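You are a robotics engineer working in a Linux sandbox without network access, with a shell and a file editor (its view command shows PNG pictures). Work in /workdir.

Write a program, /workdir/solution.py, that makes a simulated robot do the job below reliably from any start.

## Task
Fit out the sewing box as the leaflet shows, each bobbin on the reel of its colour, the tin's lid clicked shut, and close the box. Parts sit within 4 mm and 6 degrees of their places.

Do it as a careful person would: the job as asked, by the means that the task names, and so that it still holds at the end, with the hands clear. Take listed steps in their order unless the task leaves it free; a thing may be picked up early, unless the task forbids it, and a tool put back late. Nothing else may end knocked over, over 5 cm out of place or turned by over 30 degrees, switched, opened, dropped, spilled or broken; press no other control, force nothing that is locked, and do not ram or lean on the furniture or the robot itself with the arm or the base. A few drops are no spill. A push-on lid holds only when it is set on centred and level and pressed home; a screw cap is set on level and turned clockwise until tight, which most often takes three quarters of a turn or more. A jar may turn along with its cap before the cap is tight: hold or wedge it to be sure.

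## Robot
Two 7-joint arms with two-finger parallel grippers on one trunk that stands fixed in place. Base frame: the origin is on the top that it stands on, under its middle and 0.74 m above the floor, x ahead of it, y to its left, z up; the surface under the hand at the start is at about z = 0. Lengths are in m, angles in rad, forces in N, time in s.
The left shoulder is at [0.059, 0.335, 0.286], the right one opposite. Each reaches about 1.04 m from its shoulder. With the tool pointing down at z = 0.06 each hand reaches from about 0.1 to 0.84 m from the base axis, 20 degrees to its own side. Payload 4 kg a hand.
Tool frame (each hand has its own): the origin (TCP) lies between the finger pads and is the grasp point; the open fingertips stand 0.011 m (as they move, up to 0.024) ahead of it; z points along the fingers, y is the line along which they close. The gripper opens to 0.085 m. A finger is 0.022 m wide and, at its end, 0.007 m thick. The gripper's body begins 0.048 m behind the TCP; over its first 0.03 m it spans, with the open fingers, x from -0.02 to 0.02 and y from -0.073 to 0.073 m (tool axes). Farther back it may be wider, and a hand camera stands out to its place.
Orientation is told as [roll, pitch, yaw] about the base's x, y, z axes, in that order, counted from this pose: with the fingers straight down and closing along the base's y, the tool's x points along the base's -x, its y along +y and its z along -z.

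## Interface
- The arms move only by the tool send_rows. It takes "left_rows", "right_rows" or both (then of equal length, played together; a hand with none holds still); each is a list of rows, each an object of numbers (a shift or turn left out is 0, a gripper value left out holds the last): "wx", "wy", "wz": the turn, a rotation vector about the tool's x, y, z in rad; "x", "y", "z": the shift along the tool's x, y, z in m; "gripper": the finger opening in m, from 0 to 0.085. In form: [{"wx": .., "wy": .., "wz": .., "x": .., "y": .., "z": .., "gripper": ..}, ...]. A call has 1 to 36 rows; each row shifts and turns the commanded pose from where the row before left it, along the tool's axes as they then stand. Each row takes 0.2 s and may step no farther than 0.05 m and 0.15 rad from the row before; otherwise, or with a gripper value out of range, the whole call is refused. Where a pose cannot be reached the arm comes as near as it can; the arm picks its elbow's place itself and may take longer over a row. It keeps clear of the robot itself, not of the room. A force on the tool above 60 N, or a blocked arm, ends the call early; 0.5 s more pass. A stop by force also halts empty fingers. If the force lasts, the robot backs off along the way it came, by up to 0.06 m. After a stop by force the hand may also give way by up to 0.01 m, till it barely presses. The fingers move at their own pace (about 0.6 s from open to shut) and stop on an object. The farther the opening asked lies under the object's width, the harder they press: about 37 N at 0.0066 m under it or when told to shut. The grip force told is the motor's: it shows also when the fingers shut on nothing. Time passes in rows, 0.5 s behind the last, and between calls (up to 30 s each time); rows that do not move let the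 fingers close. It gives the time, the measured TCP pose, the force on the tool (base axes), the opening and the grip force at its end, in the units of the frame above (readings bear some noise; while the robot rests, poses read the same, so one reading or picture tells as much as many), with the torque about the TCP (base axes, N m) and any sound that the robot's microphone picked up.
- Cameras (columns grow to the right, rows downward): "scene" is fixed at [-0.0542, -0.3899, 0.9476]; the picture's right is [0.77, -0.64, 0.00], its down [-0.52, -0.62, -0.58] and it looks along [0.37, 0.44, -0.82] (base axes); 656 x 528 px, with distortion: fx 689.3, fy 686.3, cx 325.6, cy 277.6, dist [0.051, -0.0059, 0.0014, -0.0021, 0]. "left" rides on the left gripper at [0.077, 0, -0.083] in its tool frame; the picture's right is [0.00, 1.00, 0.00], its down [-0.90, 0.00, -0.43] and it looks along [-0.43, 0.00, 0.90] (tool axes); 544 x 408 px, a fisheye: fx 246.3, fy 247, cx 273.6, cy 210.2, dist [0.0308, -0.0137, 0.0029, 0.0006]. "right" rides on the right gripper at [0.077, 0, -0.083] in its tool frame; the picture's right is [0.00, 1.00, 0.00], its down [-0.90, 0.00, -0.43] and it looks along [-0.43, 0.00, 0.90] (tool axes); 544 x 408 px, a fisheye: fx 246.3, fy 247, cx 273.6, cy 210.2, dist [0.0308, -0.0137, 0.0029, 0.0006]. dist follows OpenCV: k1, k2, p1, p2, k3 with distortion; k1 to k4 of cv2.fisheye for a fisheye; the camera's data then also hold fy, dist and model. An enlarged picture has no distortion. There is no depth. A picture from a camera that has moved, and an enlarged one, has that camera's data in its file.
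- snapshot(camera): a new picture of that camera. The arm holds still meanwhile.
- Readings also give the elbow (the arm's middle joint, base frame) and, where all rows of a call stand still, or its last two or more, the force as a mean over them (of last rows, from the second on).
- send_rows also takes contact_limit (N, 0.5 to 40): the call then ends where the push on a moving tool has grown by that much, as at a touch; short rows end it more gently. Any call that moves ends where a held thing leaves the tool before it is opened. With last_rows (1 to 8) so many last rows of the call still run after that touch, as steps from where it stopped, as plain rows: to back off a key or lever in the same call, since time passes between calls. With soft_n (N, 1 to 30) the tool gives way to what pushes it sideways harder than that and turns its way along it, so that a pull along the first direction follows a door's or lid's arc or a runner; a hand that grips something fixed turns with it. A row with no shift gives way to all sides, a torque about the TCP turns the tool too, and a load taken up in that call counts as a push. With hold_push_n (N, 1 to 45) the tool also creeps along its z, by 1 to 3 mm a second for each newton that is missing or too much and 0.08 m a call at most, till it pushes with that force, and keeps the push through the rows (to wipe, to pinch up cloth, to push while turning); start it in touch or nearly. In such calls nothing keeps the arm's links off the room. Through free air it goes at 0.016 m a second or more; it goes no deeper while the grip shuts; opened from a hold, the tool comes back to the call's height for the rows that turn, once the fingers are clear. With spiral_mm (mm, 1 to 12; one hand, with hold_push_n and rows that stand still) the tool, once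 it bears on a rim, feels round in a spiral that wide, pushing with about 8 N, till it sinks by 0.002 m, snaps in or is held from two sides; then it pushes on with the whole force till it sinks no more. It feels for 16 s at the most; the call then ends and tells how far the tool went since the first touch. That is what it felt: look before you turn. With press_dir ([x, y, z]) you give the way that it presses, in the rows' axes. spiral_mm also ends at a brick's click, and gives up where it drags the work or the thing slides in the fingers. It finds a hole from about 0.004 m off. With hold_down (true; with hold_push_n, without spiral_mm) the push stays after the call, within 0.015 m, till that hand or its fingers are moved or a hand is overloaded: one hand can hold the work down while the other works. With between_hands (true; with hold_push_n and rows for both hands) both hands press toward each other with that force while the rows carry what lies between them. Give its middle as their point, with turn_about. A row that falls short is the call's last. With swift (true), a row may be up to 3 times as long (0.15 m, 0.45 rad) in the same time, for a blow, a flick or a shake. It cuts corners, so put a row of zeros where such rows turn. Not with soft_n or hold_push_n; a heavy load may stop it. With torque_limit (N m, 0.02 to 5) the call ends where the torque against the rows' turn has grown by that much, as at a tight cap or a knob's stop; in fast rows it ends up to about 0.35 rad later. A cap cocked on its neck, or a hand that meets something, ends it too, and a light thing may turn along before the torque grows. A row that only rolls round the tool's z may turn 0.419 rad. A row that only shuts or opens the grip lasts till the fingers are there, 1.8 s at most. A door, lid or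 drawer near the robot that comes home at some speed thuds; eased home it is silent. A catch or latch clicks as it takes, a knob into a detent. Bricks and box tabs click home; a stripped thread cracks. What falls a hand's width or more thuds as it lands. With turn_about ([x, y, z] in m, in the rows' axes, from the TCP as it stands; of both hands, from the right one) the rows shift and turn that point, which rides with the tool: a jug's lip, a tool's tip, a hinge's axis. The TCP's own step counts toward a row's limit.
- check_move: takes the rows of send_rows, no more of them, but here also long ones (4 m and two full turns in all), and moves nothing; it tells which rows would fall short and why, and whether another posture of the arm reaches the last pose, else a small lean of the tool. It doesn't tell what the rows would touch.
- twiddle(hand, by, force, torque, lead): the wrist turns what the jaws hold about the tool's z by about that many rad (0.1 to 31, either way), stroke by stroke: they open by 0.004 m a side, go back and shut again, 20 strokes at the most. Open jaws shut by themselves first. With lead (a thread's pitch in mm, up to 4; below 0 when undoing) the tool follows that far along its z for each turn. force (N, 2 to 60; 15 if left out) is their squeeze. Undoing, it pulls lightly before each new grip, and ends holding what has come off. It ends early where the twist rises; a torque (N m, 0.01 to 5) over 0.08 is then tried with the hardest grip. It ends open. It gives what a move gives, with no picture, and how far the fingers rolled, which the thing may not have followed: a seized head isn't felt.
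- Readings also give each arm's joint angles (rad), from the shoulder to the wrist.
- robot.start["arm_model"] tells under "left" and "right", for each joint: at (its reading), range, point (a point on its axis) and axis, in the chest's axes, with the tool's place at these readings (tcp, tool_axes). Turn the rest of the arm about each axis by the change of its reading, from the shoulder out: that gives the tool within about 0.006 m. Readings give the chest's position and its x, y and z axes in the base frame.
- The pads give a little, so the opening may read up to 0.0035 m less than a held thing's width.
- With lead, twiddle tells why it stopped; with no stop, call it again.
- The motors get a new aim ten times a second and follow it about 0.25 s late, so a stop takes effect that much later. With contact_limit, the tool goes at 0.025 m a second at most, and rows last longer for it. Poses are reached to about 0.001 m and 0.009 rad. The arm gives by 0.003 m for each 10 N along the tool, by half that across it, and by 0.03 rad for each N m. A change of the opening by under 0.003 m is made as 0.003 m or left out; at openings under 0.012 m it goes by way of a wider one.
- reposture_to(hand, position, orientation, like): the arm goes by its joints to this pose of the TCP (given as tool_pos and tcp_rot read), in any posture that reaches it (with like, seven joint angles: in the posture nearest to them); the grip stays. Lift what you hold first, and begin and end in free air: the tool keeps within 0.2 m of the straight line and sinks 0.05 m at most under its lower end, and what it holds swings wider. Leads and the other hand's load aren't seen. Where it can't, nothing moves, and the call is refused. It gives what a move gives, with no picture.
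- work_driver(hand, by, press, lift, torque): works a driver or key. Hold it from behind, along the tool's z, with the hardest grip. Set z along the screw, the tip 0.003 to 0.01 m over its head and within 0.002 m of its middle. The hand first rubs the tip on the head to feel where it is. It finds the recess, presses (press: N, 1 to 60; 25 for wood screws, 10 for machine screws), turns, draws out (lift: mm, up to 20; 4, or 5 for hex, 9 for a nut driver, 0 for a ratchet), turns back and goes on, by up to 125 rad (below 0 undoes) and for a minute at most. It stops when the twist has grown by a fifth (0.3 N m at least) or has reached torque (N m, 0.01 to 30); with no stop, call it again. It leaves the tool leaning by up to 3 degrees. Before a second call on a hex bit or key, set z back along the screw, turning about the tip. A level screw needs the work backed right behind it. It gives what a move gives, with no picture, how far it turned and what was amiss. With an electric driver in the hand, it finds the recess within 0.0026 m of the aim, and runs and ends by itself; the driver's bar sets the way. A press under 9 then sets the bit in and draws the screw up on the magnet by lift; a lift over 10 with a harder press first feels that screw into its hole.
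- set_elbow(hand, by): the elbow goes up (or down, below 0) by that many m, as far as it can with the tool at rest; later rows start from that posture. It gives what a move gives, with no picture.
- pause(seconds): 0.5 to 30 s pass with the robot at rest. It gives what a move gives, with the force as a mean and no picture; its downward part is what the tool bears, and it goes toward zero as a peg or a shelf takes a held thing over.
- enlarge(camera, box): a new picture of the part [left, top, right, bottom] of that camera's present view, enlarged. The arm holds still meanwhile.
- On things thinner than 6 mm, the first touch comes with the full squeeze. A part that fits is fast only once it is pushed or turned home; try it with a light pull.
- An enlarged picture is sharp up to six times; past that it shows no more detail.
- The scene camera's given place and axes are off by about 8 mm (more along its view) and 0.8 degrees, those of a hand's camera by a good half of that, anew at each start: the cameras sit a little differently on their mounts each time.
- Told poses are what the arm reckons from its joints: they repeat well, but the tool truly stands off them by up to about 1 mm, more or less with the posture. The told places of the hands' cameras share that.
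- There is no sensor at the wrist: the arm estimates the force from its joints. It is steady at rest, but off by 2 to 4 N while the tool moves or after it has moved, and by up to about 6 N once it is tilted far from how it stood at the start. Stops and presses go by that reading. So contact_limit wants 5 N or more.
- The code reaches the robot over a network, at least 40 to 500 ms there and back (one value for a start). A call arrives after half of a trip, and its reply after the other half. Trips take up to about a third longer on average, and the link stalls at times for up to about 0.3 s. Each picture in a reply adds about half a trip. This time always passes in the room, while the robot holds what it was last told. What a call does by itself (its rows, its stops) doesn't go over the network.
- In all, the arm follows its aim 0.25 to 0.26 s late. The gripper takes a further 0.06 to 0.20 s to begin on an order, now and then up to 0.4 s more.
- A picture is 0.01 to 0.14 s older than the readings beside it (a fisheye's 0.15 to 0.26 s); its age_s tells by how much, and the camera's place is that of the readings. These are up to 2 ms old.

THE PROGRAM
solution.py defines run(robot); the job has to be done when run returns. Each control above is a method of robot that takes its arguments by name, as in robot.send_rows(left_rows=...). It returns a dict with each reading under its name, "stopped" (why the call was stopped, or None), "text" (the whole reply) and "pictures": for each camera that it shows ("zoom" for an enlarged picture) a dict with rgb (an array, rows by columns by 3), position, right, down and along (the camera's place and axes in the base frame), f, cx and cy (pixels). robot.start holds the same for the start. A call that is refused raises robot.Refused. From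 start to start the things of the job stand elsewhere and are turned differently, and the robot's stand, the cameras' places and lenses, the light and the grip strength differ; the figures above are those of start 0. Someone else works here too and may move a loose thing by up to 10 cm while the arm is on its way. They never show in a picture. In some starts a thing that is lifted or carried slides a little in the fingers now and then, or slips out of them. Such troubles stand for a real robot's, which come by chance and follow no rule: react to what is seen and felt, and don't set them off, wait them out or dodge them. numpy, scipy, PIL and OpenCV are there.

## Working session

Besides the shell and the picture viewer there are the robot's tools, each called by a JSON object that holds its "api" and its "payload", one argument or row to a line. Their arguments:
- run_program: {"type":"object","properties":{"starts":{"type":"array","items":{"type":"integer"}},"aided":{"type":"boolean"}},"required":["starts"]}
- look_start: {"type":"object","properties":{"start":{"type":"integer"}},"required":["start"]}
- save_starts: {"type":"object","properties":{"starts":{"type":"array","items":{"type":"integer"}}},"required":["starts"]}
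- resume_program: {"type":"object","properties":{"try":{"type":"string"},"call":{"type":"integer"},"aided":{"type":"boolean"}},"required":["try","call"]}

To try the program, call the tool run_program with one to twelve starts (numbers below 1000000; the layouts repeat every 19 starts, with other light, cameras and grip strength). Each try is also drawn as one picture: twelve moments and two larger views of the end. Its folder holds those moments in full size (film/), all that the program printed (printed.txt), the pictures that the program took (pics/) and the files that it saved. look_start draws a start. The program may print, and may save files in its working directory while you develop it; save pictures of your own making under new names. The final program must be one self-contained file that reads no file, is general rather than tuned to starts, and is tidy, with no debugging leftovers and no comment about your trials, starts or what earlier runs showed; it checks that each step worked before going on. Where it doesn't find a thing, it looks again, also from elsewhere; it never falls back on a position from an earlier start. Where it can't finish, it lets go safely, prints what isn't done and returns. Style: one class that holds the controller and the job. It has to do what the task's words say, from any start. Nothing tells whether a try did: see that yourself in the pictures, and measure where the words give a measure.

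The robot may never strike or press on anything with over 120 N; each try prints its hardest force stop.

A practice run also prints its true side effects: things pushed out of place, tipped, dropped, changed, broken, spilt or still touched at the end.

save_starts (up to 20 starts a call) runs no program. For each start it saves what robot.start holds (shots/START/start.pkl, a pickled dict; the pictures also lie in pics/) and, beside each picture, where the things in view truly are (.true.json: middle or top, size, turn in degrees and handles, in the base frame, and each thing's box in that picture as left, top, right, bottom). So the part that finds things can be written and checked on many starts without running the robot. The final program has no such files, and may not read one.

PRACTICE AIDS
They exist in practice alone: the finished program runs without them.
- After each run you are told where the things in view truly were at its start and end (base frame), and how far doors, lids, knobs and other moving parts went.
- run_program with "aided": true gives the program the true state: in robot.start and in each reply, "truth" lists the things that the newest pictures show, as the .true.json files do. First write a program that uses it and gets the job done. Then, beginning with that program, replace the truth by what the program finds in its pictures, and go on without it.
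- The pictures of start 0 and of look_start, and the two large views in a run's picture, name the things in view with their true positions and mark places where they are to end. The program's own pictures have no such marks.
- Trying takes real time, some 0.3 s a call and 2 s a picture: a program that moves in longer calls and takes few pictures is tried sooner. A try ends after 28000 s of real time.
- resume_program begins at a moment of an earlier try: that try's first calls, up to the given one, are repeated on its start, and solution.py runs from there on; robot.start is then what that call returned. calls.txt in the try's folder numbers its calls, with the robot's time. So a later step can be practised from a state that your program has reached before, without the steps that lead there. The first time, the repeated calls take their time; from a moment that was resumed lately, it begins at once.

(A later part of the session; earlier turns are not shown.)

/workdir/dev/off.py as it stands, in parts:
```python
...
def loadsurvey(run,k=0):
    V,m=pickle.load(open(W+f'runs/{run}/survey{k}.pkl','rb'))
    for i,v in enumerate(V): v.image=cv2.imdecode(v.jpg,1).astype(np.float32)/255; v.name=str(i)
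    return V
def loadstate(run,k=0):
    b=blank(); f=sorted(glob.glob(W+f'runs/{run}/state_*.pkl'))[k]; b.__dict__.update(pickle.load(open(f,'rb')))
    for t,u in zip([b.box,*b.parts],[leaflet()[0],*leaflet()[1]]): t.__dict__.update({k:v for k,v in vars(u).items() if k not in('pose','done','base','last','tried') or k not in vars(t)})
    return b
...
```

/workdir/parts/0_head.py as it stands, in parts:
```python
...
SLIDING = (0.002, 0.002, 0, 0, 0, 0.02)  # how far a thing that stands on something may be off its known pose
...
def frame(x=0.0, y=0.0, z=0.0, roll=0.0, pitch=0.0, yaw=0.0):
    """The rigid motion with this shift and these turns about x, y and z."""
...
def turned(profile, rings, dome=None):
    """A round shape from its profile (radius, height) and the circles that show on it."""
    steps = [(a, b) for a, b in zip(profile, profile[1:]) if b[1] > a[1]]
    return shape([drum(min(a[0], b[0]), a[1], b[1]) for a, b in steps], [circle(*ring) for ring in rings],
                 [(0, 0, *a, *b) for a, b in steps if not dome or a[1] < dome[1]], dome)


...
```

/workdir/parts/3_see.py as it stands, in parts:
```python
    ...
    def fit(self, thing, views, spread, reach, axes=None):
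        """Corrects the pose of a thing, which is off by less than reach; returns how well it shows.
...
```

View /tmp/a.png

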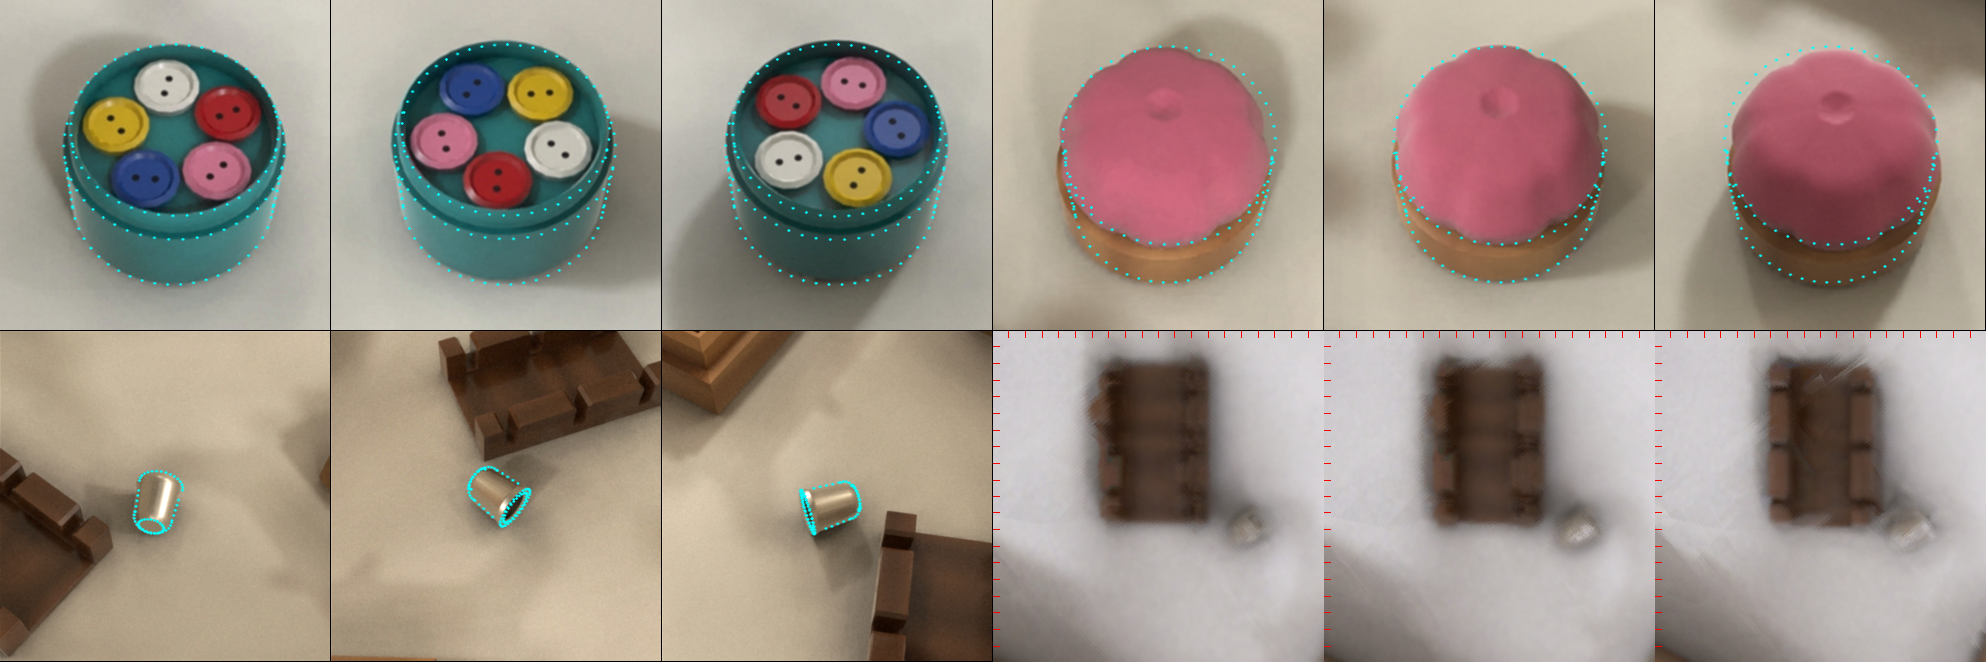

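```bash
cd /workdir && for s in 1 3 6 9 13 14; do awk -v s=$s '/^===/{n=$2" "$3} /^  grip/{g=$0} /SLID/{if(n!~/pincush|thimble/) print s,n,g}' runs/017_start$s/log.txt; done | sed 's/  */ /g' | cut -c1-120; python3 - <<'E'
import glob,re,collections
D=collections.defaultdict(list); R=collections.defaultdict(list)
for f in sorted(glob.glob('/workdir/runs/017*/log.txt')):
    for l in open(f,errors='ignore'):
        if l.startswith('==='): n=l[4:].split(' t=')[0]; n=n if 'lid' in n else n.split()[-1]
        if l.startswith('  grip'): D[n].append(float(l.split()[1]))
        if l.startswith('  rise'): R[n].append(float(l.split()[1]))
for k in D: print(k,sorted(D[k])[:5],sorted(D[k])[len(D[k])//2],'rise',sorted(R[k])[-5:],len(R[k]))
E
grep -h "heard" runs/017_*/log.txt | sed 's/.*\(heard.*\)/\1/' | sort | uniq -c; grep -h -B1 "^  placed" runs/017_*/log.txt | grep "lid\|tin\|thimble" | cut -c1-70
```

```text
1 long divider grip 0.76 0.85 [ 0.6 0.1 -6.3] [-0.002 0.001 0.001]
1 left short grip 0.7 0.77 [-1.9 -0.1 -0.9] [-0.03 0.003 0.003]
1 green bobbin grip 0.55 0.64 [ 1.8 -0.2 2.1] [-0. 0.03 0. ]
3 left short grip 0.61 0.82 [ 1.5 -0. -4.6] [ 0.008 0. -0.001]
6 long divider grip 0.81 0.86 [-0.2 -0.3 1.9] [-0.004 -0.002 -0.001]
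divider [0.61, 0.7, 0.71, 0.72, 0.75] 0.83 rise [0.5, 0.5, 0.6, 0.7, 2.6] 18
rail [0.82, 0.82, 0.82, 0.86, 0.86] 0.88 rise [0.7, 1.0, 1.1, 1.1, 1.4] 6
reel [0.38, 0.64, 0.65, 0.66, 0.66] 0.7 rise [2.0, 2.2, 2.4, 2.4, 2.5] 29
bobbin [0.49, 0.5, 0.5, 0.5, 0.53] 0.61 rise [1.9, 2.0, 2.4, 2.4, 2.7] 25
case [0.62, 0.63, 0.67, 0.71, 0.72] 0.72 rise [-0.2, 0.1, 0.2, 0.7, 1.4] 5
thimble [0.0, 0.19, 0.42, 0.42, 0.43] 0.5 rise [0.4, 0.8, 2.4, 16.5, 23.2] 6
pincushion [0.2, 0.29, 0.29, 0.31, 0.31] 0.35 rise [19.4, 19.5, 21.4, 22.3, 38.0] 11
tin [0.55, 0.58, 0.62, 0.62, 0.63] 0.63 rise [0.4, 0.7, 0.7, 2.2] 4
tin lid [0.56, 0.58, 0.59, 0.59, 0.64] 0.64 rise [1.6, 1.9, 2.1, 2.1] 4
box lid [0.71, 0.71, 0.72, 0.73, 0.75] 0.75 rise [0.1, 0.5, 0.9, 1.7] 4
      3 heard: snap
      1 heard: snap | stops so far: 1, the hardest at 60 N
      2 heard: thud
  fit#112 thimble [ 1.  -0.1  0.   0.   0.   0. ] [0.64] at [237.6 176
  fit#124 button tin [ 0.4 -0.7  0.   0.   0.   0. ] [0.67] at [270.7 
  fit#131 tin lid [0.4 0.2 0.  0.  0.  0. ] [0.57] at [270.5 100.8  29
  fit#157 box lid [ 0.1  0.1  0.   0.   0.  -3.6] [0.8] at [290.5 187.
  fit#102 thimble [-0.3  0.5  0.   0.   0.   0. ] [0.62] at [243.7 193
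  fit#115 button tin [-0.1  0.4  0.   0.   0.  -0. ] [0.75] at [257.5 
  fit#122 tin lid [ 0.   1.6  0.   0.   0.  -0. ] [0.57] at [258.1 113
  fit#148 box lid [ 0.1  0.3  0.   0.   0.  -0.6] [0.79] at [299.5 189
  fit#111 thimble [ 0.4  0.4  0.   0.   0.  -0. ] [0.68] at [225.8 178
  fit#144 button tin [ 0.3 -0.6  0.   0.   0.  -0. ] [0.73] at [250.5 
  fit#151 tin lid [ 1.9 -0.4  0.   0.   0.   0. ] [0.54] at [252.4 100
  fit#177 box lid [0.7 0.9 0.  0.  0.  0.2] [0.78] at [282.6 182.1  22
  fit#103 thimble [ 0.5 -0.4  0.   0.   0.  -0. ] [0.62] at [230.9 184
  fit#118 button tin [ 0.3  0.7  0.   0.   0.  -0. ] [0.74] at [250.2 
  fit#125 tin lid [ 1.3 -0.3  0.   0.   0.  -0. ] [0.58] at [251.6 103
  fit#151 box lid [-0.6 -0.3  0.   0.   0.   0.4] [0.77] at [285.6 183
```

```bash
cd /workdir && grep -h -B3 -A9 "grip 0.38" runs/017_*/log.txt | grep -v lower | sed 's/F \[[^]]*\]//; s/J \[[^]]*\]//; s/  */ /g' | cut -c1-125 | head -14; grep -c "" runs/017_*/log.txt; grep -h "lower" runs/017_*/log.txt | awk '{gsub(/[][]/," "); if($5>2.5) c[$2]++} END{for(k in c) print k,c[k]}'
```

```text
 [485.1] r 36 {'contac': 9} [ 0.3355 0.2291 0.0678 -0.002 0. -2.363 ] w 0.0255 
 fit#41 yellow reel [-0.4 0.2 1.1 -1.8 -6.1 0. ] [0.38] at [335.4 229. 15.1] -90.27
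 grip 0.38 0.67 [ 0.9 -0.1 -0.9] [ 0.009 -0.001 -0. ]
 rise 2.2 [-0.1 0. ]
 [487.0] r 2 [ 0.3356 0.229 0.0657 -0.003 0. -2.372 ] w 0.0338 
 [489.0] r 7 [ 0.3351 0.2285 0.1455 -0.003 0.002 -2.372 ] w 0.0338 
 fit#42 yellow reel [ 0.7 0.1 0. 0. 0. -0. ] [0.79] at [336.5 229.7 14. ] -90.39
 placed [0.7 0.1 0. ]
=== green reel t=489.0 real=581
 plan green reel right [ 0.176 -0.052 0.052 0. 0. -4.189] [ 0.335 0.185 0.066 0. 0. -4.196] 0.94
 routes 1 1
 check right ok
--
 rise 4.1 [0.4 1.4]
runs/017_start1/log.txt:900
runs/017_start13/log.txt:927
runs/017_start14/log.txt:792
runs/017_start3/log.txt:1005
runs/017_start6/log.txt:1122
runs/017_start9/log.txt:801
0 30
13 3
```

```bash
cd /workdir && cat > dev/t33.py <<'E'
exec(open('/workdir/dev/off.py').read())
b=loadstate('017_start6',-1); t=[p for p in b.parts if p.name=='pincushion'][0]
S=[(loadsurvey('017_start6',14),frame(.453,.15),b)]
def mk(p):
    r0,r1,z1,r2,z2,rd,zd,top=p
    return turned([(r0,0),(r1,z1),(r2,z2),(rd-0.4,zd),(18,32),(11,35.5),(3,37)],[(r0,0),(r2,z2)],(rd,zd,top))
def f(p):
    t.shape=mk(p); out=[]
    for V,pose,bb in S: t.pose=pose; bb.known=lambda but=None:[]; out.append(bb.fit(t,V,SLIDING,0.003))
    return np.mean(out)
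p=np.array([22.2,23,17,22.5,20,22.7,25,37.5]); best=f(p); print(best)
for step in (1.5,0.8,0.4,0.4):
    for i in range(8):
        for s in (-1,1):
            q=p.copy(); q[i]+=s*step
            if q[2]<q[4]-0.3<q[6]-0.6:
                v=f(q)
                if v>best+0.002: best,p=v,q
    print(round(best,3),p)
E
python3 -W ignore dev/t33.py
```

```text
0.3977721265843925
0.407 [22.2 23.  17.  22.5 20.  21.2 23.5 39. ]
0.494 [23.  23.8 17.8 22.5 20.  20.4 22.7 39.8]
0.5 [23.  23.8 17.8 22.9 19.6 20.4 22.7 39.8]
0.514 [23.4 23.8 17.8 22.9 19.6 20.4 22.7 39.8]
```

```bash
cd /workdir && wc -l parts/*.py && cat parts/0_head.py parts/1_shapes.py
```

```text
  284 parts/0_head.py
   57 parts/1_shapes.py
   74 parts/2_things.py
  150 parts/3_see.py
  340 parts/4_find.py
  111 parts/5_move.py
  167 parts/6_plan.py
  448 parts/7_job.py
 1631 total
"""Fits out the sewing box as its leaflet shows and closes it.

The hand cameras are calibrated on the box, every part is found by fitting its
known outline to pictures, and each is carried to its place and checked there.
Tables are in millimetres; all else is in metres and radians.
"""
from itertools import combinations, product
from types import SimpleNamespace as Record

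import cv2
import numpy as np
from numpy.linalg import inv, norm
from scipy import ndimage
from scipy.spatial import ConvexHull, cKDTree
from scipy.spatial.transform import Rotation

MM = 0.001
SIDE = {"left": 1, "right": -1}
OTHER = {"left": "right", "right": "left"}
DOWN = np.diag([-1.0, 1.0, -1.0, 1.0])
ROW = ("x", "y", "z", "wx", "wy", "wz")
UP = np.array([0, 0, 1.0, 0, 0, 0])
STILL = {"x": 0.0}
ROUGH = np.array([0.0008] * 3 + [0.006] * 3)  # how closely an arm meets its aim
SLIDING = (0.002, 0.002, 0, 0, 0, 0.02)  # how far a thing that stands on something may be off its known pose
UPRIGHT = 0.12  # a thing that leans less counts as standing
ROUNDS = 10  # how many steps a part may take to get to its place
HIGH = 0.35
HOVER = 0.08  # how far a hand stands back from a thing to look at it
SPARE, RELEASE = 0.012, 0.008  # how much wider than a thing the fingers open to take it and to leave it
PARK = {"left": (0.35, 0.52, HIGH, 0, 0, 1.2), "right": (0.30, -0.55, HIGH, 0, 0, -1.3)}
READY = {"left": (0.42, 0.28, 0.38, 0, 0, 0.8), "right": (0.42, -0.28, 0.38, 0, 0, -0.8)}
STATIONS = {  # x, y and yaw of the tool, from where the hand's camera overlooks the table
    "left": ((0.45, 0.50, 0.8), (0.33, 0.56, 2.2), (0.28, 0.25, 3.3), (0.42, 0.35, 1.57), (0.45, 0.22, 0.1),
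             (0.25, 0.10, 0.0)),
    "right": ((0.48, -0.20, -0.1), (0.48, 0.10, 0.0), (0.40, 0.15, -1.57), (0.27, 0.08, -3.0), (0.25, -0.22, -3.3),
              (0.48, -0.10, -1.7), (0.25, -0.08, 0.0))}


def frame(x=0.0, y=0.0, z=0.0, roll=0.0, pitch=0.0, yaw=0.0):
    """The rigid motion with this shift and these turns about x, y and z."""
    motion = np.eye(4)
    (cr, cp, cy), (sr, sp, sy) = np.cos([roll, pitch, yaw]), np.sin([roll, pitch, yaw])
    motion[:3] = [[cy * cp, cy * sp * sr - sy * cr, cy * sp * cr + sy * sr, x],
                  [sy * cp, sy * sp * sr + cy * cr, sy * sp * cr - cy * sr, y],
                  [-sp, cp * sr, cp * cr, z]]
    return motion


def moved(motion, points):
    return points @ motion[:3, :3].T + motion[:3, 3]


def heading(motion):
    return np.arctan2(motion[1, 0], motion[0, 0])


def tool_at(pose):
    """The tool's frame for a pose of a hand."""
    return frame(*pose) @ DOWN


def pose_of(tool, near):
    """The pose of a hand that has this tool frame, with the yaw that is nearest to near."""
    roll, pitch, yaw = Rotation.from_matrix((tool @ DOWN)[:3, :3]).as_euler("xyz")
    return np.array([*tool[:3, 3], roll, pitch, near + (yaw - near + np.pi) % (2 * np.pi) - np.pi])


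def backed(pose, length):
    """The pose after drawing back along the fingers."""
    return pose - length * np.r_[tool_at(pose)[:3, 2], 0, 0, 0]


def steps(way, length, angle):
    """The poses of a way, filled in so that no step is longer or turns more than this."""
    poses = [np.array(way[0], float)]
    for goal in way[1:]:
        change = goal - poses[-1]
        count = int(max(norm(change[:3]) / length, abs(change[3:]).sum() / angle)) + 1
        poses += list(np.linspace(poses[-1], goal, count + 1)[1:])
    return poses


def arm(hand, tool):
    """The wrist's bearing and distance from the shoulder, and its bend when the elbow is up."""
    x, y, z = tool[:3, 3] - 0.3095 * tool[:3, 2] - [0.06, SIDE[hand] * 0.33, 0.286]
    bearing, span = np.arctan2(y, x), norm([x, y, z])
    dip = np.arccos(np.clip((span ** 2 + 0.3143 ** 2 - 0.4208 ** 2) / (2 * 0.3143 * span), -1, 1)) - np.arcsin(z / span)
    return bearing, span, np.arccos(frame(pitch=dip, yaw=bearing)[:3, 0] @ tool[:3, 2])


def middle_yaw(hand, tool):
    """The yaw at which the arm's last joint stands in the middle of its range."""
    return arm(hand, tool)[0] + SIDE[hand] * np.pi


def strain(hand, pose):
    """How near a pose is to the arm's limits: 0 where it is easy, over 1 where it is out of reach."""
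    bearing, span, bend = arm(hand, tool_at(pose))
    mast = np.array([-0.07, -SIDE[hand] * 0.33])
    along = np.array([np.cos(bearing), np.sin(bearing)])
    apart = norm(mast - along * np.clip(mast @ along, 0, span))
    return max(0, (0.32 - span) / 0.068, (span - 0.64) / 0.08, (bend - 1.7) / 0.3, (0.17 - apart) / 0.07,
               (abs(pose[5] - bearing - SIDE[hand] * np.pi) - 2.2) / 0.8)


def line(start, end, step=5.0):
    """Points along a straight edge, each followed by its direction."""
    start, end = np.array(start, float), np.array(end, float)
    length = norm(end - start)
    count = max(2, round(length / step))
    along = (np.arange(count)[:, None] + 0.5) / count
    return np.hstack([(start + along * (end - start)) * MM, np.tile((end - start) / length, (count, 1))])


def loop(corners, step=5.0):
    return np.vstack([line(a, b, step) for a, b in zip(corners, corners[1:] + corners[:1])])


def rectangle(half_x, half_y, z, step=5.0):
    return loop([(-half_x, -half_y, z), (half_x, -half_y, z), (half_x, half_y, z), (-half_x, half_y, z)], step)


def circle(radius, z, x=0.0, y=0.0):
    turn = np.linspace(0, 2 * np.pi, int(16 + 1.5 * radius), endpoint=False)
    cos, sin = np.cos(turn), np.sin(turn)
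    return np.stack([(x + radius * cos) * MM, (y + radius * sin) * MM, z * MM + 0 * turn, -sin, cos, 0 * turn], 1)


def block(x0, x1, y0, y1, z0, z1):
    """A solid: middle, half sizes, and a radius that rounds it to an upright cylinder."""
    return [(x0 + x1) / 2, (y0 + y1) / 2, (z0 + z1) / 2, abs(x1 - x0) / 2, abs(y1 - y0) / 2, abs(z1 - z0) / 2, 1e4]


def drum(radius, z0, z1, x=0.0, y=0.0):
    return [x, y, (z0 + z1) / 2, radius, radius, (z1 - z0) / 2, radius]


def walls(half_x, half_y, thickness, z0, z1):
    """Four blocks around an open rectangle."""
    out_x, out_y = half_x + thickness, half_y + thickness
    return [solid for s in (-1, 1) for solid in (block(s * half_x, s * out_x, -out_y, out_y, z0, z1),
                                                 block(-out_x, out_x, s * half_y, s * out_y, z0, z1))]


def shape(solids, edges=(), flanks=(), dome=None):
    """The outlines of upright cones' flanks (x, y, r0, z0, r1, z1) and of a dome (r, z0, z1) depend on the eye."""
    solids = np.array(solids, float) * MM
    points = surface(solids)
    middle = (points.min(0) + points.max(0)) / 2
    return Record(solids=solids, surface=points, hull=points[ConvexHull(points).vertices], middle=middle,
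                  radius=norm(points - middle, axis=1).max(), edges=np.vstack([np.zeros((0, 6)), *edges]),
                  flanks=flanks, dome=dome, aspects=None)


def turned(profile, rings, dome=None):
    """A round shape from its profile (radius, height) and the circles that show on it."""
    steps = [(a, b) for a, b in zip(profile, profile[1:]) if b[1] > a[1]]
    return shape([drum(min(a[0], b[0]), a[1], b[1]) for a, b in steps], [circle(*ring) for ring in rings],
                 [(0, 0, *a, *b) for a, b in steps if not dome or a[1] < dome[1]], dome)


def meeting(solids, starts, ways):
    """After what share of its way each ray first meets a solid; infinite where it meets none."""
    start, way = starts[..., None, :] - solids[:, :3], ways[..., None, :] + 1e-9
    half = solids[:, 3:6] - [0.15 * MM, 0.15 * MM, 0.02 * MM]
    a, b = (-half - start) / way, (half - start) / way
    speed = (way[..., :2] ** 2).sum(-1)
    middle = -(start[..., :2] * way[..., :2]).sum(-1) / speed
    chord = middle ** 2 - ((start[..., :2] ** 2).sum(-1) - (solids[:, 6] - 0.15 * MM) ** 2) / speed
    chord = np.sqrt(np.maximum(chord, 0))
    enter = np.maximum(np.maximum(np.minimum(a, b).max(-1), middle - chord), 0)
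    leave = np.minimum(np.maximum(a, b).min(-1), middle + chord)
    return np.where(leave > enter + 1e-4, enter, np.inf).min(-1)


def hidden(solids, points, eye):
    """Which points the solids hide from the eye."""
    return meeting(solids, points, eye - points) < 1


def distance(solids, points):
    """How far each point is from the nearest solid; below zero inside."""
    offset = points[:, None] - solids[:, :3]
    beyond = np.abs(offset) - solids[:, 3:6]
    flat = np.maximum(norm(np.maximum(beyond[..., :2], 0), axis=2) + np.minimum(beyond[..., :2].max(2), 0),
                      norm(offset[..., :2], axis=2) - solids[:, 6])
    up = beyond[..., 2]
    return (np.hypot(np.maximum(flat, 0), np.maximum(up, 0)) + np.minimum(np.maximum(flat, up), 0)).min(1)


def outline(form, eye):
    """The shape's edges together with the outlines of its round faces as seen from the eye."""
    edges = [form.edges]
    for x, y, r0, z0, r1, z1 in form.flanks:
        ex, ey, ez = eye / MM - [x, y, 0]
        lean = (r0 + (r1 - r0) / (z1 - z0) * (ez - z0)) / np.hypot(ex, ey)
        for side in (-1, 1) if abs(lean) < 0.9 and z1 - z0 > 2 else ():
            turn = np.arctan2(ey, ex) + side * np.arccos(lean)
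            cos, sin = np.cos(turn), np.sin(turn)
            edges.append(line((x + r0 * cos, y + r0 * sin, z0), (x + r1 * cos, y + r1 * sin, z1), 3.0))
    if form.dome:
        radius, z0, z1 = form.dome
        scale = np.array([1, 1, (z1 - z0) / radius])
        sight = (eye - [0, 0, z0 * MM]) / scale
        ring = circle(radius, radius ** 2 * MM / norm(sight)).reshape(-1, 2, 3)
        ring = (ring @ np.vstack([np.linalg.svd(sight[None])[2][1:], sight / norm(sight)]) * scale).reshape(-1, 6)
        edges.append(ring[ring[:, 2] > -0.1 * MM * radius] + z0 * MM * UP)
    return np.vstack(edges)


def surface(solids):
    """Points that cover the solids' tops and sides."""
    points = []
    for x, y, z, half_x, half_y, half_z, radius in solids:
        u, v = (a.ravel() for a in np.meshgrid(*(np.linspace(-h, h, int(h / 0.003) + 2) for h in (half_x, half_y))))
        scale = np.minimum(1, radius / (np.hypot(u, v) + 1e-9))
        rim = (abs(u) == half_x) | (abs(v) == half_y)
        for depth in np.linspace(0, 2 * half_z, int(half_z / 0.007) + 2):
            points.append(np.stack([x + u * scale, y + v * scale, z + half_z - depth + 0 * u], 1)[rim | (depth == 0)])
    return np.vstack(points)


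def spiral(count):
    """Evenly spread shares from 0 to 1, each with a bearing as a complex number."""
    return (np.arange(count) + 0.5) / count, np.exp(2.39996j * np.arange(count))


def aspects(form):
    """How a shape looks from many directions: points on its edges and on its faces, and how large it shows."""
    if form.aspects is None:
        share, bearing = spiral(200)
        flat = bearing * np.sqrt(1 - (2 * share - 1) ** 2)
        sights, edges, faces, areas = np.stack([flat.real, flat.imag, 2 * share - 1], 1), [], [], []
        share, bearing = spiral(1500)
        flat = form.radius * np.sqrt(share) * bearing
        for sight in sights:
            eye = form.middle + max(0.25, 3 * form.radius) * sight
            seen = outline(form, eye)
            seen = seen[~hidden(form.solids, seen[:, :3], eye)]
            edges.append(seen[np.linspace(0, len(seen) - 1, 48).astype(int)])
            ways = form.middle - eye + np.stack([flat.real, flat.imag], 1) @ np.linalg.svd(sight[None])[2][1:]
            reach = meeting(form.solids, eye, ways)
            hits = eye + ways[reach < np.inf] * reach[reach < np.inf, None]
            faces.append(hits[np.linspace(0, len(hits) - 1, 32).astype(int)])
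            areas.append(len(hits))
        edges = np.float32(edges)
        form.aspects = Record(sights=np.float32(sights), points=np.hstack([edges[..., :3], np.float32(faces)]),
                              along=edges[..., 3:], areas=areas / np.mean(areas))
    return form.aspects


def lean(pose):
    """The angle between a thing's axis and the vertical."""
    return np.arccos(np.clip(pose[2, 2], -1, 1))


def lowest(solids, place):
    """The height of the solids' lowest corner."""
    return (moved(place, solids[:, :3])[:, 2] - solids[:, 3:6] @ abs(place[2, :3])).min()


def grounded(form, pose):
    """The pose moved up or down till the shape touches the table."""
    return frame(z=-moved(pose, form.hull)[:, 2].min()) @ pose


def gripper(opening):
    """The solids of fingers, body, wrist and camera in the tool's frame; the camera comes last."""
    half, tip = opening / 2 / MM, fingertip(opening) / MM
    fingers = [solid for s in (-1, 1) for solid in (
        block(-11, 11, s * half, s * (half + 7.5), tip - 37.5, tip),
        block(-11, 11, s * half, s * (half + 15), tip - 37.5, tip - 24),
        block(-19, 19, s * 0.8 * half, s * (half + 30), -48, tip - 34),
        block(-19, 19, s * 20, s * max(half + 30, 56), -48, -30))]
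    return MM * np.array(fingers + [block(-20, 20, -73, 73, -80, -48), drum(46, -360, -78),
                                    block(40, 80, -47, 47, -180, -130), block(40, 104, -16, 16, -122, -74)])


def fingertip(opening):
    """How far the fingertips stand ahead of the tool's point."""
    return np.sqrt(0.0575 ** 2 - (opening / 2 - 0.005) ** 2) - 0.0332


PEGS = (90, 45, 0, -45, -90)
GUIDES = ([block(8 + s * 2.9, 8 + s * 8, t * 114.2, t * 120, 8, 32) for s in (-1, 1) for t in (-1, 1)]
          + [block(-80, -74.2, t * 40 + s * 2.9, t * 40 + s * 8, 8, 32) for s in (-1, 1) for t in (-1, 1)])
BOX = shape(
    [block(-88, 88, -128, 128, 0, 8.3), *walls(80, 120, 11, 1.7, 22), *walls(80, 120, 5.2, 8, 32),
     *walls(80, 120, 2.2, 8, 36), *GUIDES, drum(13.5, 8, 18, -20), drum(6, 8, 20, -56)],
    [rectangle(*size, 8) for size in ((91, 131, 1.7), (91, 131, 22), (85.2, 125.2, 22), (85.2, 125.2, 32),
                                      (82.2, 122.2, 36), (80, 120, 36), (80, 120, 8.3))]
    + [circle(13.5, 20, -20), circle(9.3, 18, -20), circle(3.4, 23, -56)],
    [(-20, 0, 13.5, 8.3, 13.5, 20), (-56, 0, 6, 8.3, 6, 19)])
LID = shape(
    [block(-91, 91, -131, 131, 0, 63), block(-78, 78, -119, 119, 63, 67), block(-8, 8, -50, 50, 87, 100.5)],
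    [rectangle(91, 131, 0), rectangle(91, 131, 63), rectangle(78, 119, 67), rectangle(8, 50.5, 100.5, 3)]
    + [line((x, y, 0), (x, y, 63)) for x in (-91, 91) for y in (-131, 131)])
LONG_DIVIDER = shape(
    [block(-2.5, 2.5, -119.5, 119.5, 0, 20), block(-2.5, 2.5, -37, 37, 0, 40),
     block(-2.5, 2.5, 43, 119.5, 0, 40), block(-2.5, 2.5, -119.5, -43, 0, 40)],
    [loop([(x, y, z) for y, z in ((-119.5, 0), (-119.5, 40), (-43, 40), (-43, 20), (-37, 20), (-37, 40), (37, 40),
                                  (37, 20), (43, 20), (43, 40), (119.5, 40), (119.5, 0))], 4) for x in (-2.5, 2.5)]
    + [line((-2, y, z), (2, y, z), 1) for y, z in product((-119.5, -43, -37, 37, 43, 119.5), (40,))])
SHORT_DIVIDER = shape(
    [block(-2.5, 2.5, -49, 49, 21, 40), block(-2.5, 2.5, -49, 35.3, 0, 40), block(-2.5, 2.5, 41.1, 49, 0, 40)],
    [loop([(x, y, z) for y, z in ((-49, 0), (-49, 40), (49, 40), (49, 0), (41.1, 0), (41.1, 21), (35.3, 21),
                                  (35.3, 0))], 3) for x in (-2.5, 2.5)]
    + [line((-2, y, z), (2, y, z), 1) for y, z in product((-49, 49), (0, 40))])
NOTCH = shape(SHORT_DIVIDER.solids / MM, [line((x, y, 0), (x, y, 21), 1) for x in (-2.5, 2.5) for y in (35.3, 41.1)])
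RAIL = shape(
    [block(-28, 28, -118.5, 118.5, 0, 6.4), *(drum(2.75, 6, 67.5, 0, y) for y in PEGS)],
    [rectangle(28, 118.5, 0), rectangle(28, 118.5, 6.4)],
    [(0, y, *flank) for y in PEGS for flank in ((2.75, 6.4, 2.75, 63.5), (2.75, 63.5, 1.5, 67.7))])
REEL = turned([(12.9, 0), (12.9, 3.1), (12.1, 3.1), (12.1, 40.7), (12.9, 40.7), (12.9, 43.8)],
              [(12.1, 3.1), (12.9, 40.7), *product((12.9, 10.7, 5.45), (0, 43.8))])
BOBBIN = turned([(10, 0), (10, 1.4), (9.4, 1.4), (9.4, 10.2), (10, 10.2), (10, 11.3)],
                [(10, 0.3), (9.4, 1.4), (10, 11.3), (3.15, 11.3), (3.15, 0)])
NEEDLE_CASE = turned([(8.9, 0), (8.9, 51.5), (6, 55.3), (2, 57.3)], [(8.9, 0), (8.9, 37), (8.9, 41)], (8.9, 51.5, 57.5))
THIMBLE = turned([(9.6, 0), (9.6, 2), (8.9, 4), (7.9, 17.5), (5, 21.4)], [(9.6, 0), (7.6, 0), (5.4, 21.4)], (8, 17.5, 22.5))
CUSHION = turned([(22.2, 0), (23, 17), (22.5, 20), (22.3, 25), (18, 32), (11, 35.5), (3, 37)],
                 [(22.2, 0), (22.6, 20)], (22.7, 25, 37.5))
TIN = turned([(23.5, 0), (23.5, 21), (21.5, 21), (21.5, 27)], [(23.5, 0), (23.5, 21), (21.5, 27)])
TIN_LID = turned([(25.1, 0), (25.1, 10.5), (23.2, 13.2)], [(25.1, 0), (22.5, 0), (23.2, 13.2), (19.1, 13.2)])
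SHEET = shape([block(0, 2, -210, 210, 0, 300)],
              [loop([(0, -210, 5), (0, 210, 5), (0, 210, 302), (0, -210, 302)], 10)])
TRUNK = shape([drum(52, 0, 55), block(-50, 50, -38, 38, 50, 85), block(-110, 75, -27, 27, 85, 104),
               block(-80, 15, -16, 16, 100, 900), drum(47, 0, 700, 60, 330), drum(47, 0, 700, 60, -330)])

# Colours against the bare table: log ratios of brightness, red to green and green to blue.
THREADS = {  # the thread, a reel's label, a bobbin's flange
    "red": ((-1.2, 0.9, -0.03), (-0.7, 0.76, 0.1), (0.05, 0.01, -0.09)),
    "yellow": ((-0.85, 0.18, 1.0), (-0.25, 0.15, 0.72), (0.05, -0.015, -0.015)),
    "green": ((-1.3, -0.49, 0.36), (-0.7, -0.33, 0.36), (0.05, -0.08, -0.065)),
    "blue": ((-1.3, -0.21, -0.5), (-0.55, -0.13, -0.45), (0.05, -0.06, -0.11)),
    "purple": ((-1.05, 0.31, -0.62), (-0.5, 0.27, -0.4), (0.05, -0.04, -0.125))}
TABLE, FELT, GINGHAM, STEEL = (-0.1, 0.005, 0.01), (-0.15, -0.1, 0.01), (-0.22, -0.05, -0.09), (-0.25, 0.04, 0.055)
OAK, WALNUT, BEECH = (-0.68, 0.27, 0.28), (-0.75, 0.26, 0.19), (-0.4, 0.16, 0.22)
PINK, TEAL, CREAM = (-0.32, 0.63, -0.28), (-0.85, -0.52, -0.04), (0, 0.035, 0.09)
```

```bash
cd /workdir && cat parts/2_things.py parts/3_see.py
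```

```text
def part(name, form, coats, base, place, catches, width, tips, shifts=(0,), rest=0, symmetric=True, plan=None,
         top=None, side=None):
    """A thing of the job.

    coats gives its colours, each from a height upward.
    place (x, y, z, turn) is where it belongs on its base; on the way down it may catch at some heights over that.
    It is gripped at this width, with the fingertips at one of the heights tips and one of the shifts along it.
    rest is its height over the table while it waits.
    A flat thing is found by its plan (colour, half sizes, height), a round one by its top and its side (colour,
    radius, height).
    """
    return Record(name=name, shape=form, coats=coats, base=base, place=frame(*np.array(place[:3]) * MM, yaw=place[3]),
                  catches=np.array(catches) * MM, width=width * MM, tips=np.array(tips) * MM,
                  shifts=np.array(shifts) * MM, rest=rest * MM, symmetric=symmetric, plan=plan, top=top, side=side,
                  pose=None, last=None, done=False, rounds=0, tried=[])


def leaflet():
    """The box and its parts, in the leaflet's order. The box's x points to its rear, its y to its left."""
    box = part("box", BOX, {0: FELT, 9: OAK}, None, (0, 0, 0, 0), (), 0, (), symmetric=False, plan=(FELT, 78, 118, 12))
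    rail = part("peg rail", RAIL, {0: WALNUT, 7: BEECH}, box, (48.5, 0, 8.3, 0), (40, 28), 5.5, (36,),
                plan=(WALNUT, 28, 118, 6))
    tin = part("button tin", TIN, {0: TEAL}, box, (-36.7, -81, 8.3, 0), (40,), 47, (5, 9, 14),
               top=(TEAL, 2, 25), side=(TEAL, 23.5, 10))
    reels, bobbins = [], []
    for (name, (thread, label, flange)), y in zip(THREADS.items(), PEGS):
        wound = 0.45 * np.array(thread) - (0.3, 0, 0.03)
        reels.append(part(f"{name} reel", REEL, {0: label, 0.5: thread, 43.3: label}, rail, (0, y, 6.4, 0), (61.5,),
                          25.8, (18, 28), top=(label, 8, 43.8), side=(thread, 12.1, 22)))
        bobbins.append(part(f"{name} bobbin", BOBBIN, {0: flange, 1.2: wound, 10.4: flange}, rail, (0, y, 50.2, 0),
                            (17.5,), 20.4, (2.5,), top=(flange, 6.5, 11.4), side=(wound, 9.5, 5)))
    return box, [
        part("long divider", LONG_DIVIDER, {0: BEECH}, box, (8, 0, 8.3, 0), (28, 24), 5, (20,), (0, -20, 20), rest=6,
             plan=(BEECH, 2.5, 119, 44)),
        *(part(f"{side} short divider", SHORT_DIVIDER, {0: BEECH}, box, (-30.2, y, 8.3, -np.pi / 2), (40, 28, 24, 19),
               5, (20,), (0, -20, 20), rest=6, symmetric=False, plan=(BEECH, 2.5, 49, 44))
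          for side, y in (("left", 40), ("right", -40))),
        rail, *reels, *bobbins,
        part("needle case", NEEDLE_CASE, {0: WALNUT}, box, (-20, 0, 8.3, 0), (11.5,), 17.8, (24, 34),
             top=(WALNUT, 3, 56), side=((-1.05, 0.2, 0.13), 8.9, 20)),
        part("thimble", THIMBLE, {0: STEEL}, box, (-56, 0, 8.3, 0), (15,), 18, (3.5, 8, 11),
             top=((0, 0.015, 0.03), 3, 21.4), side=(STEEL, 8.5, 10)),
        part("pincushion", CUSHION, {0: OAK, 20: PINK}, box, (-36.7, 81, 8.3, 0), (40,), 45.5, (4, 9),
             top=(PINK, 9, 35), side=(OAK, 22.5, 8)),
        tin,
        part("tin lid", TIN_LID, {0: CREAM}, tin, (0, 0, 21, 0), (6,), 50.4, (2.5,),
             top=(CREAM, 10, 13.2), side=((-0.33, 0.035, 0.09), 25.1, 6)),
        part("box lid", LID, {0: OAK, 62: GINGHAM, 68: WALNUT}, box, (0, 0, 22, 0), (14, 10), 16, (78,),
             plan=(GINGHAM, 78, 119, 67))]


class SewingBox:
    """Runs the robot and does the job. A pose of a hand is x, y, z, roll, pitch and yaw, as the robot tells it."""

    def __init__(self, robot):
        self.robot, self.state = robot, robot.start
        self.box, self.parts = leaflet()
        self.mount, self.lens = {}, {}
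        if 'left' in robot.start.get('pictures', {}):  #dbg
            for hand in SIDE:
                picture = robot.start["pictures"][hand]
                self.mount[hand] = inv(self.tool(hand)) @ self.told(picture)
                self.lens[hand] = Record(f=picture["f"], centre=np.array([picture["cx"], picture["cy"]]),
                                         size=np.array(picture["rgb"].shape[1::-1]))
        self.correction = {hand: np.eye(4) for hand in SIDE}
        self.white, self.gauge = {}, []
        self.sheets = self.racks = self.clutter = np.zeros((0, 3))
        self.wall = 0.70
        self.aimed = {hand: self.pose(hand) for hand in SIDE}
        self.held, self.clicked, self.surveyed, self.overlooks = None, False, False, 0

    def known(self, but=None):
        return [thing for thing in (self.box, *self.parts) if thing.pose is not None and thing is not but]

    # Pictures

    @staticmethod
    def told(picture):
        """The camera's pose as the robot tells it."""
        pose = frame(*picture["position"])
        pose[:3, :3] = Rotation.from_matrix(np.stack([picture[k] for k in ("right", "down", "along")], 1)).as_matrix()
        return pose

    def make_view(self, hand, picture):
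        told = self.told(picture)
        return Record(hand=hand, told=told, f=picture["f"], centre=np.array([picture["cx"], picture["cy"]]),
                      image=cv2.GaussianBlur(picture["rgb"].astype(np.float32) / 255, (0, 0), 0.8),
                      tool=told @ inv(self.mount[hand]), opening=self.opening(hand))

    def enlarge(self, hand, box):
        return self.make_view(hand, self.robot.enlarge(camera=hand, box=[int(v) for v in box])["pictures"]["zoom"])

    def look(self, hand, points, margin=0.008):
        """An enlarged picture of as much of these points as the hand's camera sees."""
        lens = self.lens[hand]
        points = moved(inv(self.tool(hand) @ self.mount[hand] @ self.correction[hand]), points)
        off_axis = norm(points[:, :2], axis=1, keepdims=True) + 1e-9
        pixels = lens.f * points[:, :2] / off_axis * np.arctan2(off_axis, points[:, 2:]) + lens.centre
        first, last = np.array([60, 4]), lens.size - [60, 40]
        spare = lens.f * margin / norm(points, axis=1).min()
        low, high = np.clip(pixels.min(0) - spare, first, last), np.clip(pixels.max(0) + spare, first, last)
        half = np.clip((high - low).max(), 150, (last - first).min()) // 2
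        middle = np.clip((low + high) // 2, first + half, last - half)
        return self.enlarge(hand, [*(middle - half), *(middle + half)])

    def look_wide(self, hand):
        return [self.enlarge(hand, (left, 8, left + 260, 268)) for left in (22, 262)]

    def look_at(self, hand, thing):
        return self.look(hand, moved(thing.pose, thing.shape.surface))

    def camera(self, view):
        return view.told @ self.correction[view.hand]

    @staticmethod
    def project(view, points):
        """Pixels of points given in the camera's frame, and which of them lie in the picture."""
        pixels = view.f * points[..., :2] / np.maximum(points[..., 2:], 0.01) + view.centre
        height, width = view.image.shape[:2]
        inside = (points[..., 2] > 0.02) & (pixels > 3).all(-1) & (pixels < [width - 4, height - 4]).all(-1)
        return pixels, inside

    def visible_edges(self, view, form, pose, others=()):
        """The edge points of a shape that neither it, the fingers nor the other things hide."""
        camera = self.camera(view)
        eye = camera[:3, 3]
        edges = outline(form, moved(inv(pose), eye))
        edges = edges[self.project(view, moved(inv(camera) @ pose, edges[:, :3]))[1]]
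        fingers = gripper(view.opening)[:-1]
        for solids, place in [(form.solids, pose), (fingers, view.tool), *((o.shape.solids, o.pose) for o in others)]:
            edges = edges[~hidden(solids, moved(inv(place) @ pose, edges[:, :3]), moved(inv(place), eye))]
        return edges

    @staticmethod
    def edge_peaks(view, pixels, normals, reach):
        """Offsets and weights of the colour edges along each normal; a change of hue counts most."""
        steps = np.arange(-reach - 2, reach + 2.01, 0.5)
        samples = (pixels[:, None] + normals[:, None] * steps[:, None]).astype(np.float32)
        along = (normals[:, None, ::-1] * [-1, 1]).astype(np.float32)
        profile = sum(cv2.remap(view.image, samples + k * along, None, cv2.INTER_CUBIC,
                                borderMode=cv2.BORDER_REPLICATE) for k in (-2, 0, 2)) / 3
        slope = np.gradient(profile, 0.5, axis=1)
        colour = ndimage.gaussian_filter1d(profile, 8, axis=1) + 0.03
        level = norm(colour, axis=2)
        shade = (slope * colour).sum(2) / level
        strength = np.sqrt(shade ** 2 + 9 * np.maximum((slope ** 2).sum(2) - shade ** 2, 0)) / level
        before, here, after = strength[:, :-2], strength[:, 1:-1], strength[:, 2:]
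        peak = (here > before) & (here >= after)
        shift = np.where(peak, 0.25 * (before - after) / np.minimum(before - 2 * here + after, -1e-9), 0)
        return steps[1:-1] + shift, np.where(peak, here ** 2 / (here ** 2 + 0.03 ** 2), 0)

    def align(self, views, form, chain, spread, reaches, others=()):
        """Fits a shape's edges to pictures.

        chain(values, view) gives the shape's pose in that view's camera; the values are expected within
        spread of zero. Returns them and, for each view, the share of the edge points that found an edge.
        """
        spread = np.array(spread, float)
        values, support = np.zeros(len(spread)), np.zeros(len(views))
        for reach in reaches:
            rows = []
            for index, view in enumerate(views):
                local = chain(values * spread, view)
                edges = self.visible_edges(view, form, self.camera(view) @ local, others)
                if len(edges) < 8:
                    continue
                points = edges[:, :3]
                pixels = self.project(view, moved(local, points))[0]
                along = self.project(view, moved(local, points + 1e-5 * edges[:, 3:]))[0] - pixels
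                normals = along[:, ::-1] * [1, -1] / (norm(along, axis=1, keepdims=True) + 1e-12)
                slopes = [((self.project(view, moved(chain((values + step) * spread, view), points))[0] - pixels)
                           * normals).sum(1) / 1e-3 for step in 1e-3 * np.eye(len(spread))]
                rows.append((np.stack(slopes, 1), *self.edge_peaks(view, pixels, normals, reach),
                             np.full(len(points), index)))
            if not rows:
                break
            slopes, offsets, weights, owner = map(np.concatenate, zip(*rows))
            step = np.zeros(len(spread))
            for blur in np.geomspace(0.7 * reach, 0.9, 12):
                pull = weights * np.exp(-0.5 * ((offsets - (slopes @ step)[:, None]) / blur) ** 2)
                total = pull.sum(1)
                trust, target = total / (total + 0.1), (pull * offsets).sum(1) / (total + 1e-12)
                step = np.linalg.solve(slopes.T @ (slopes * trust[:, None]) + np.eye(len(spread)),
                                       slopes.T @ (trust * target) - values)
            values += step
            with np.errstate(invalid="ignore"):
                support = np.bincount(owner, pull.max(1), len(views)) / np.bincount(owner, minlength=len(views))
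        return values * spread, support

    def fit(self, thing, views, spread, reach, axes=None):
        """Corrects the pose of a thing, which is off by less than reach; returns how well it shows.

        spread tells how far it may shift along and turn about the room's axes, or those given.
        """
        pose = thing.pose
        axes = frame(*moved(pose, thing.shape.middle)) if axes is None else axes
        scale = max(view.f / norm(self.camera(view)[:3, 3] - pose[:3, 3]) for view in views)
        others = [other for other in self.known(but=thing) if norm(other.pose[:2, 3] - pose[:2, 3]) < 0.25]
        local = inv(axes) @ pose
        values, support = self.align(views, thing.shape,
                                     lambda values, view: inv(self.camera(view)) @ axes @ frame(*values) @ local,
                                     spread, np.geomspace(np.clip(reach * scale, 4, 40), 3, 4), others)
        thing.pose = axes @ frame(*values) @ local
        self.dbg('fit', thing, views, others, np.round(values * 1000, 1), np.round(support, 2))  #dbg
        return np.nanmean(support) if np.isfinite(support).any() else 0.0

    def calibrate(self, hand):
        """Finds how the hand's camera sits on its mount from all its sets of pictures of the box."""
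        views = [view for view in self.gauge if view.hand == hand]
        sets = sorted({view.set for view in views})

        def chain(values, view):
            x, y, yaw = values[6:].reshape(-1, 3)[sets.index(view.set)]
            return inv(view.told @ first @ frame(*values[:6])) @ view.box @ frame(x, y, yaw=yaw)

        first = self.correction[hand]
        spread = [0.005] * 3 + [0.01] * 3 + [0.003, 0.003, 0.02] * len(sets)
        values, support = self.align(views, BOX, chain, spread, (14, 8, 4, 3, 2))
        self.correction[hand] = first @ frame(*values[:6])
        self.dbg('calibrate', hand, np.round(values * 1000, 1), np.round(support, 2))  #dbg
        if not np.nanmedian(support) > 0.5:
            raise RuntimeError(f"the {hand} camera's pictures of the box disagree")
```

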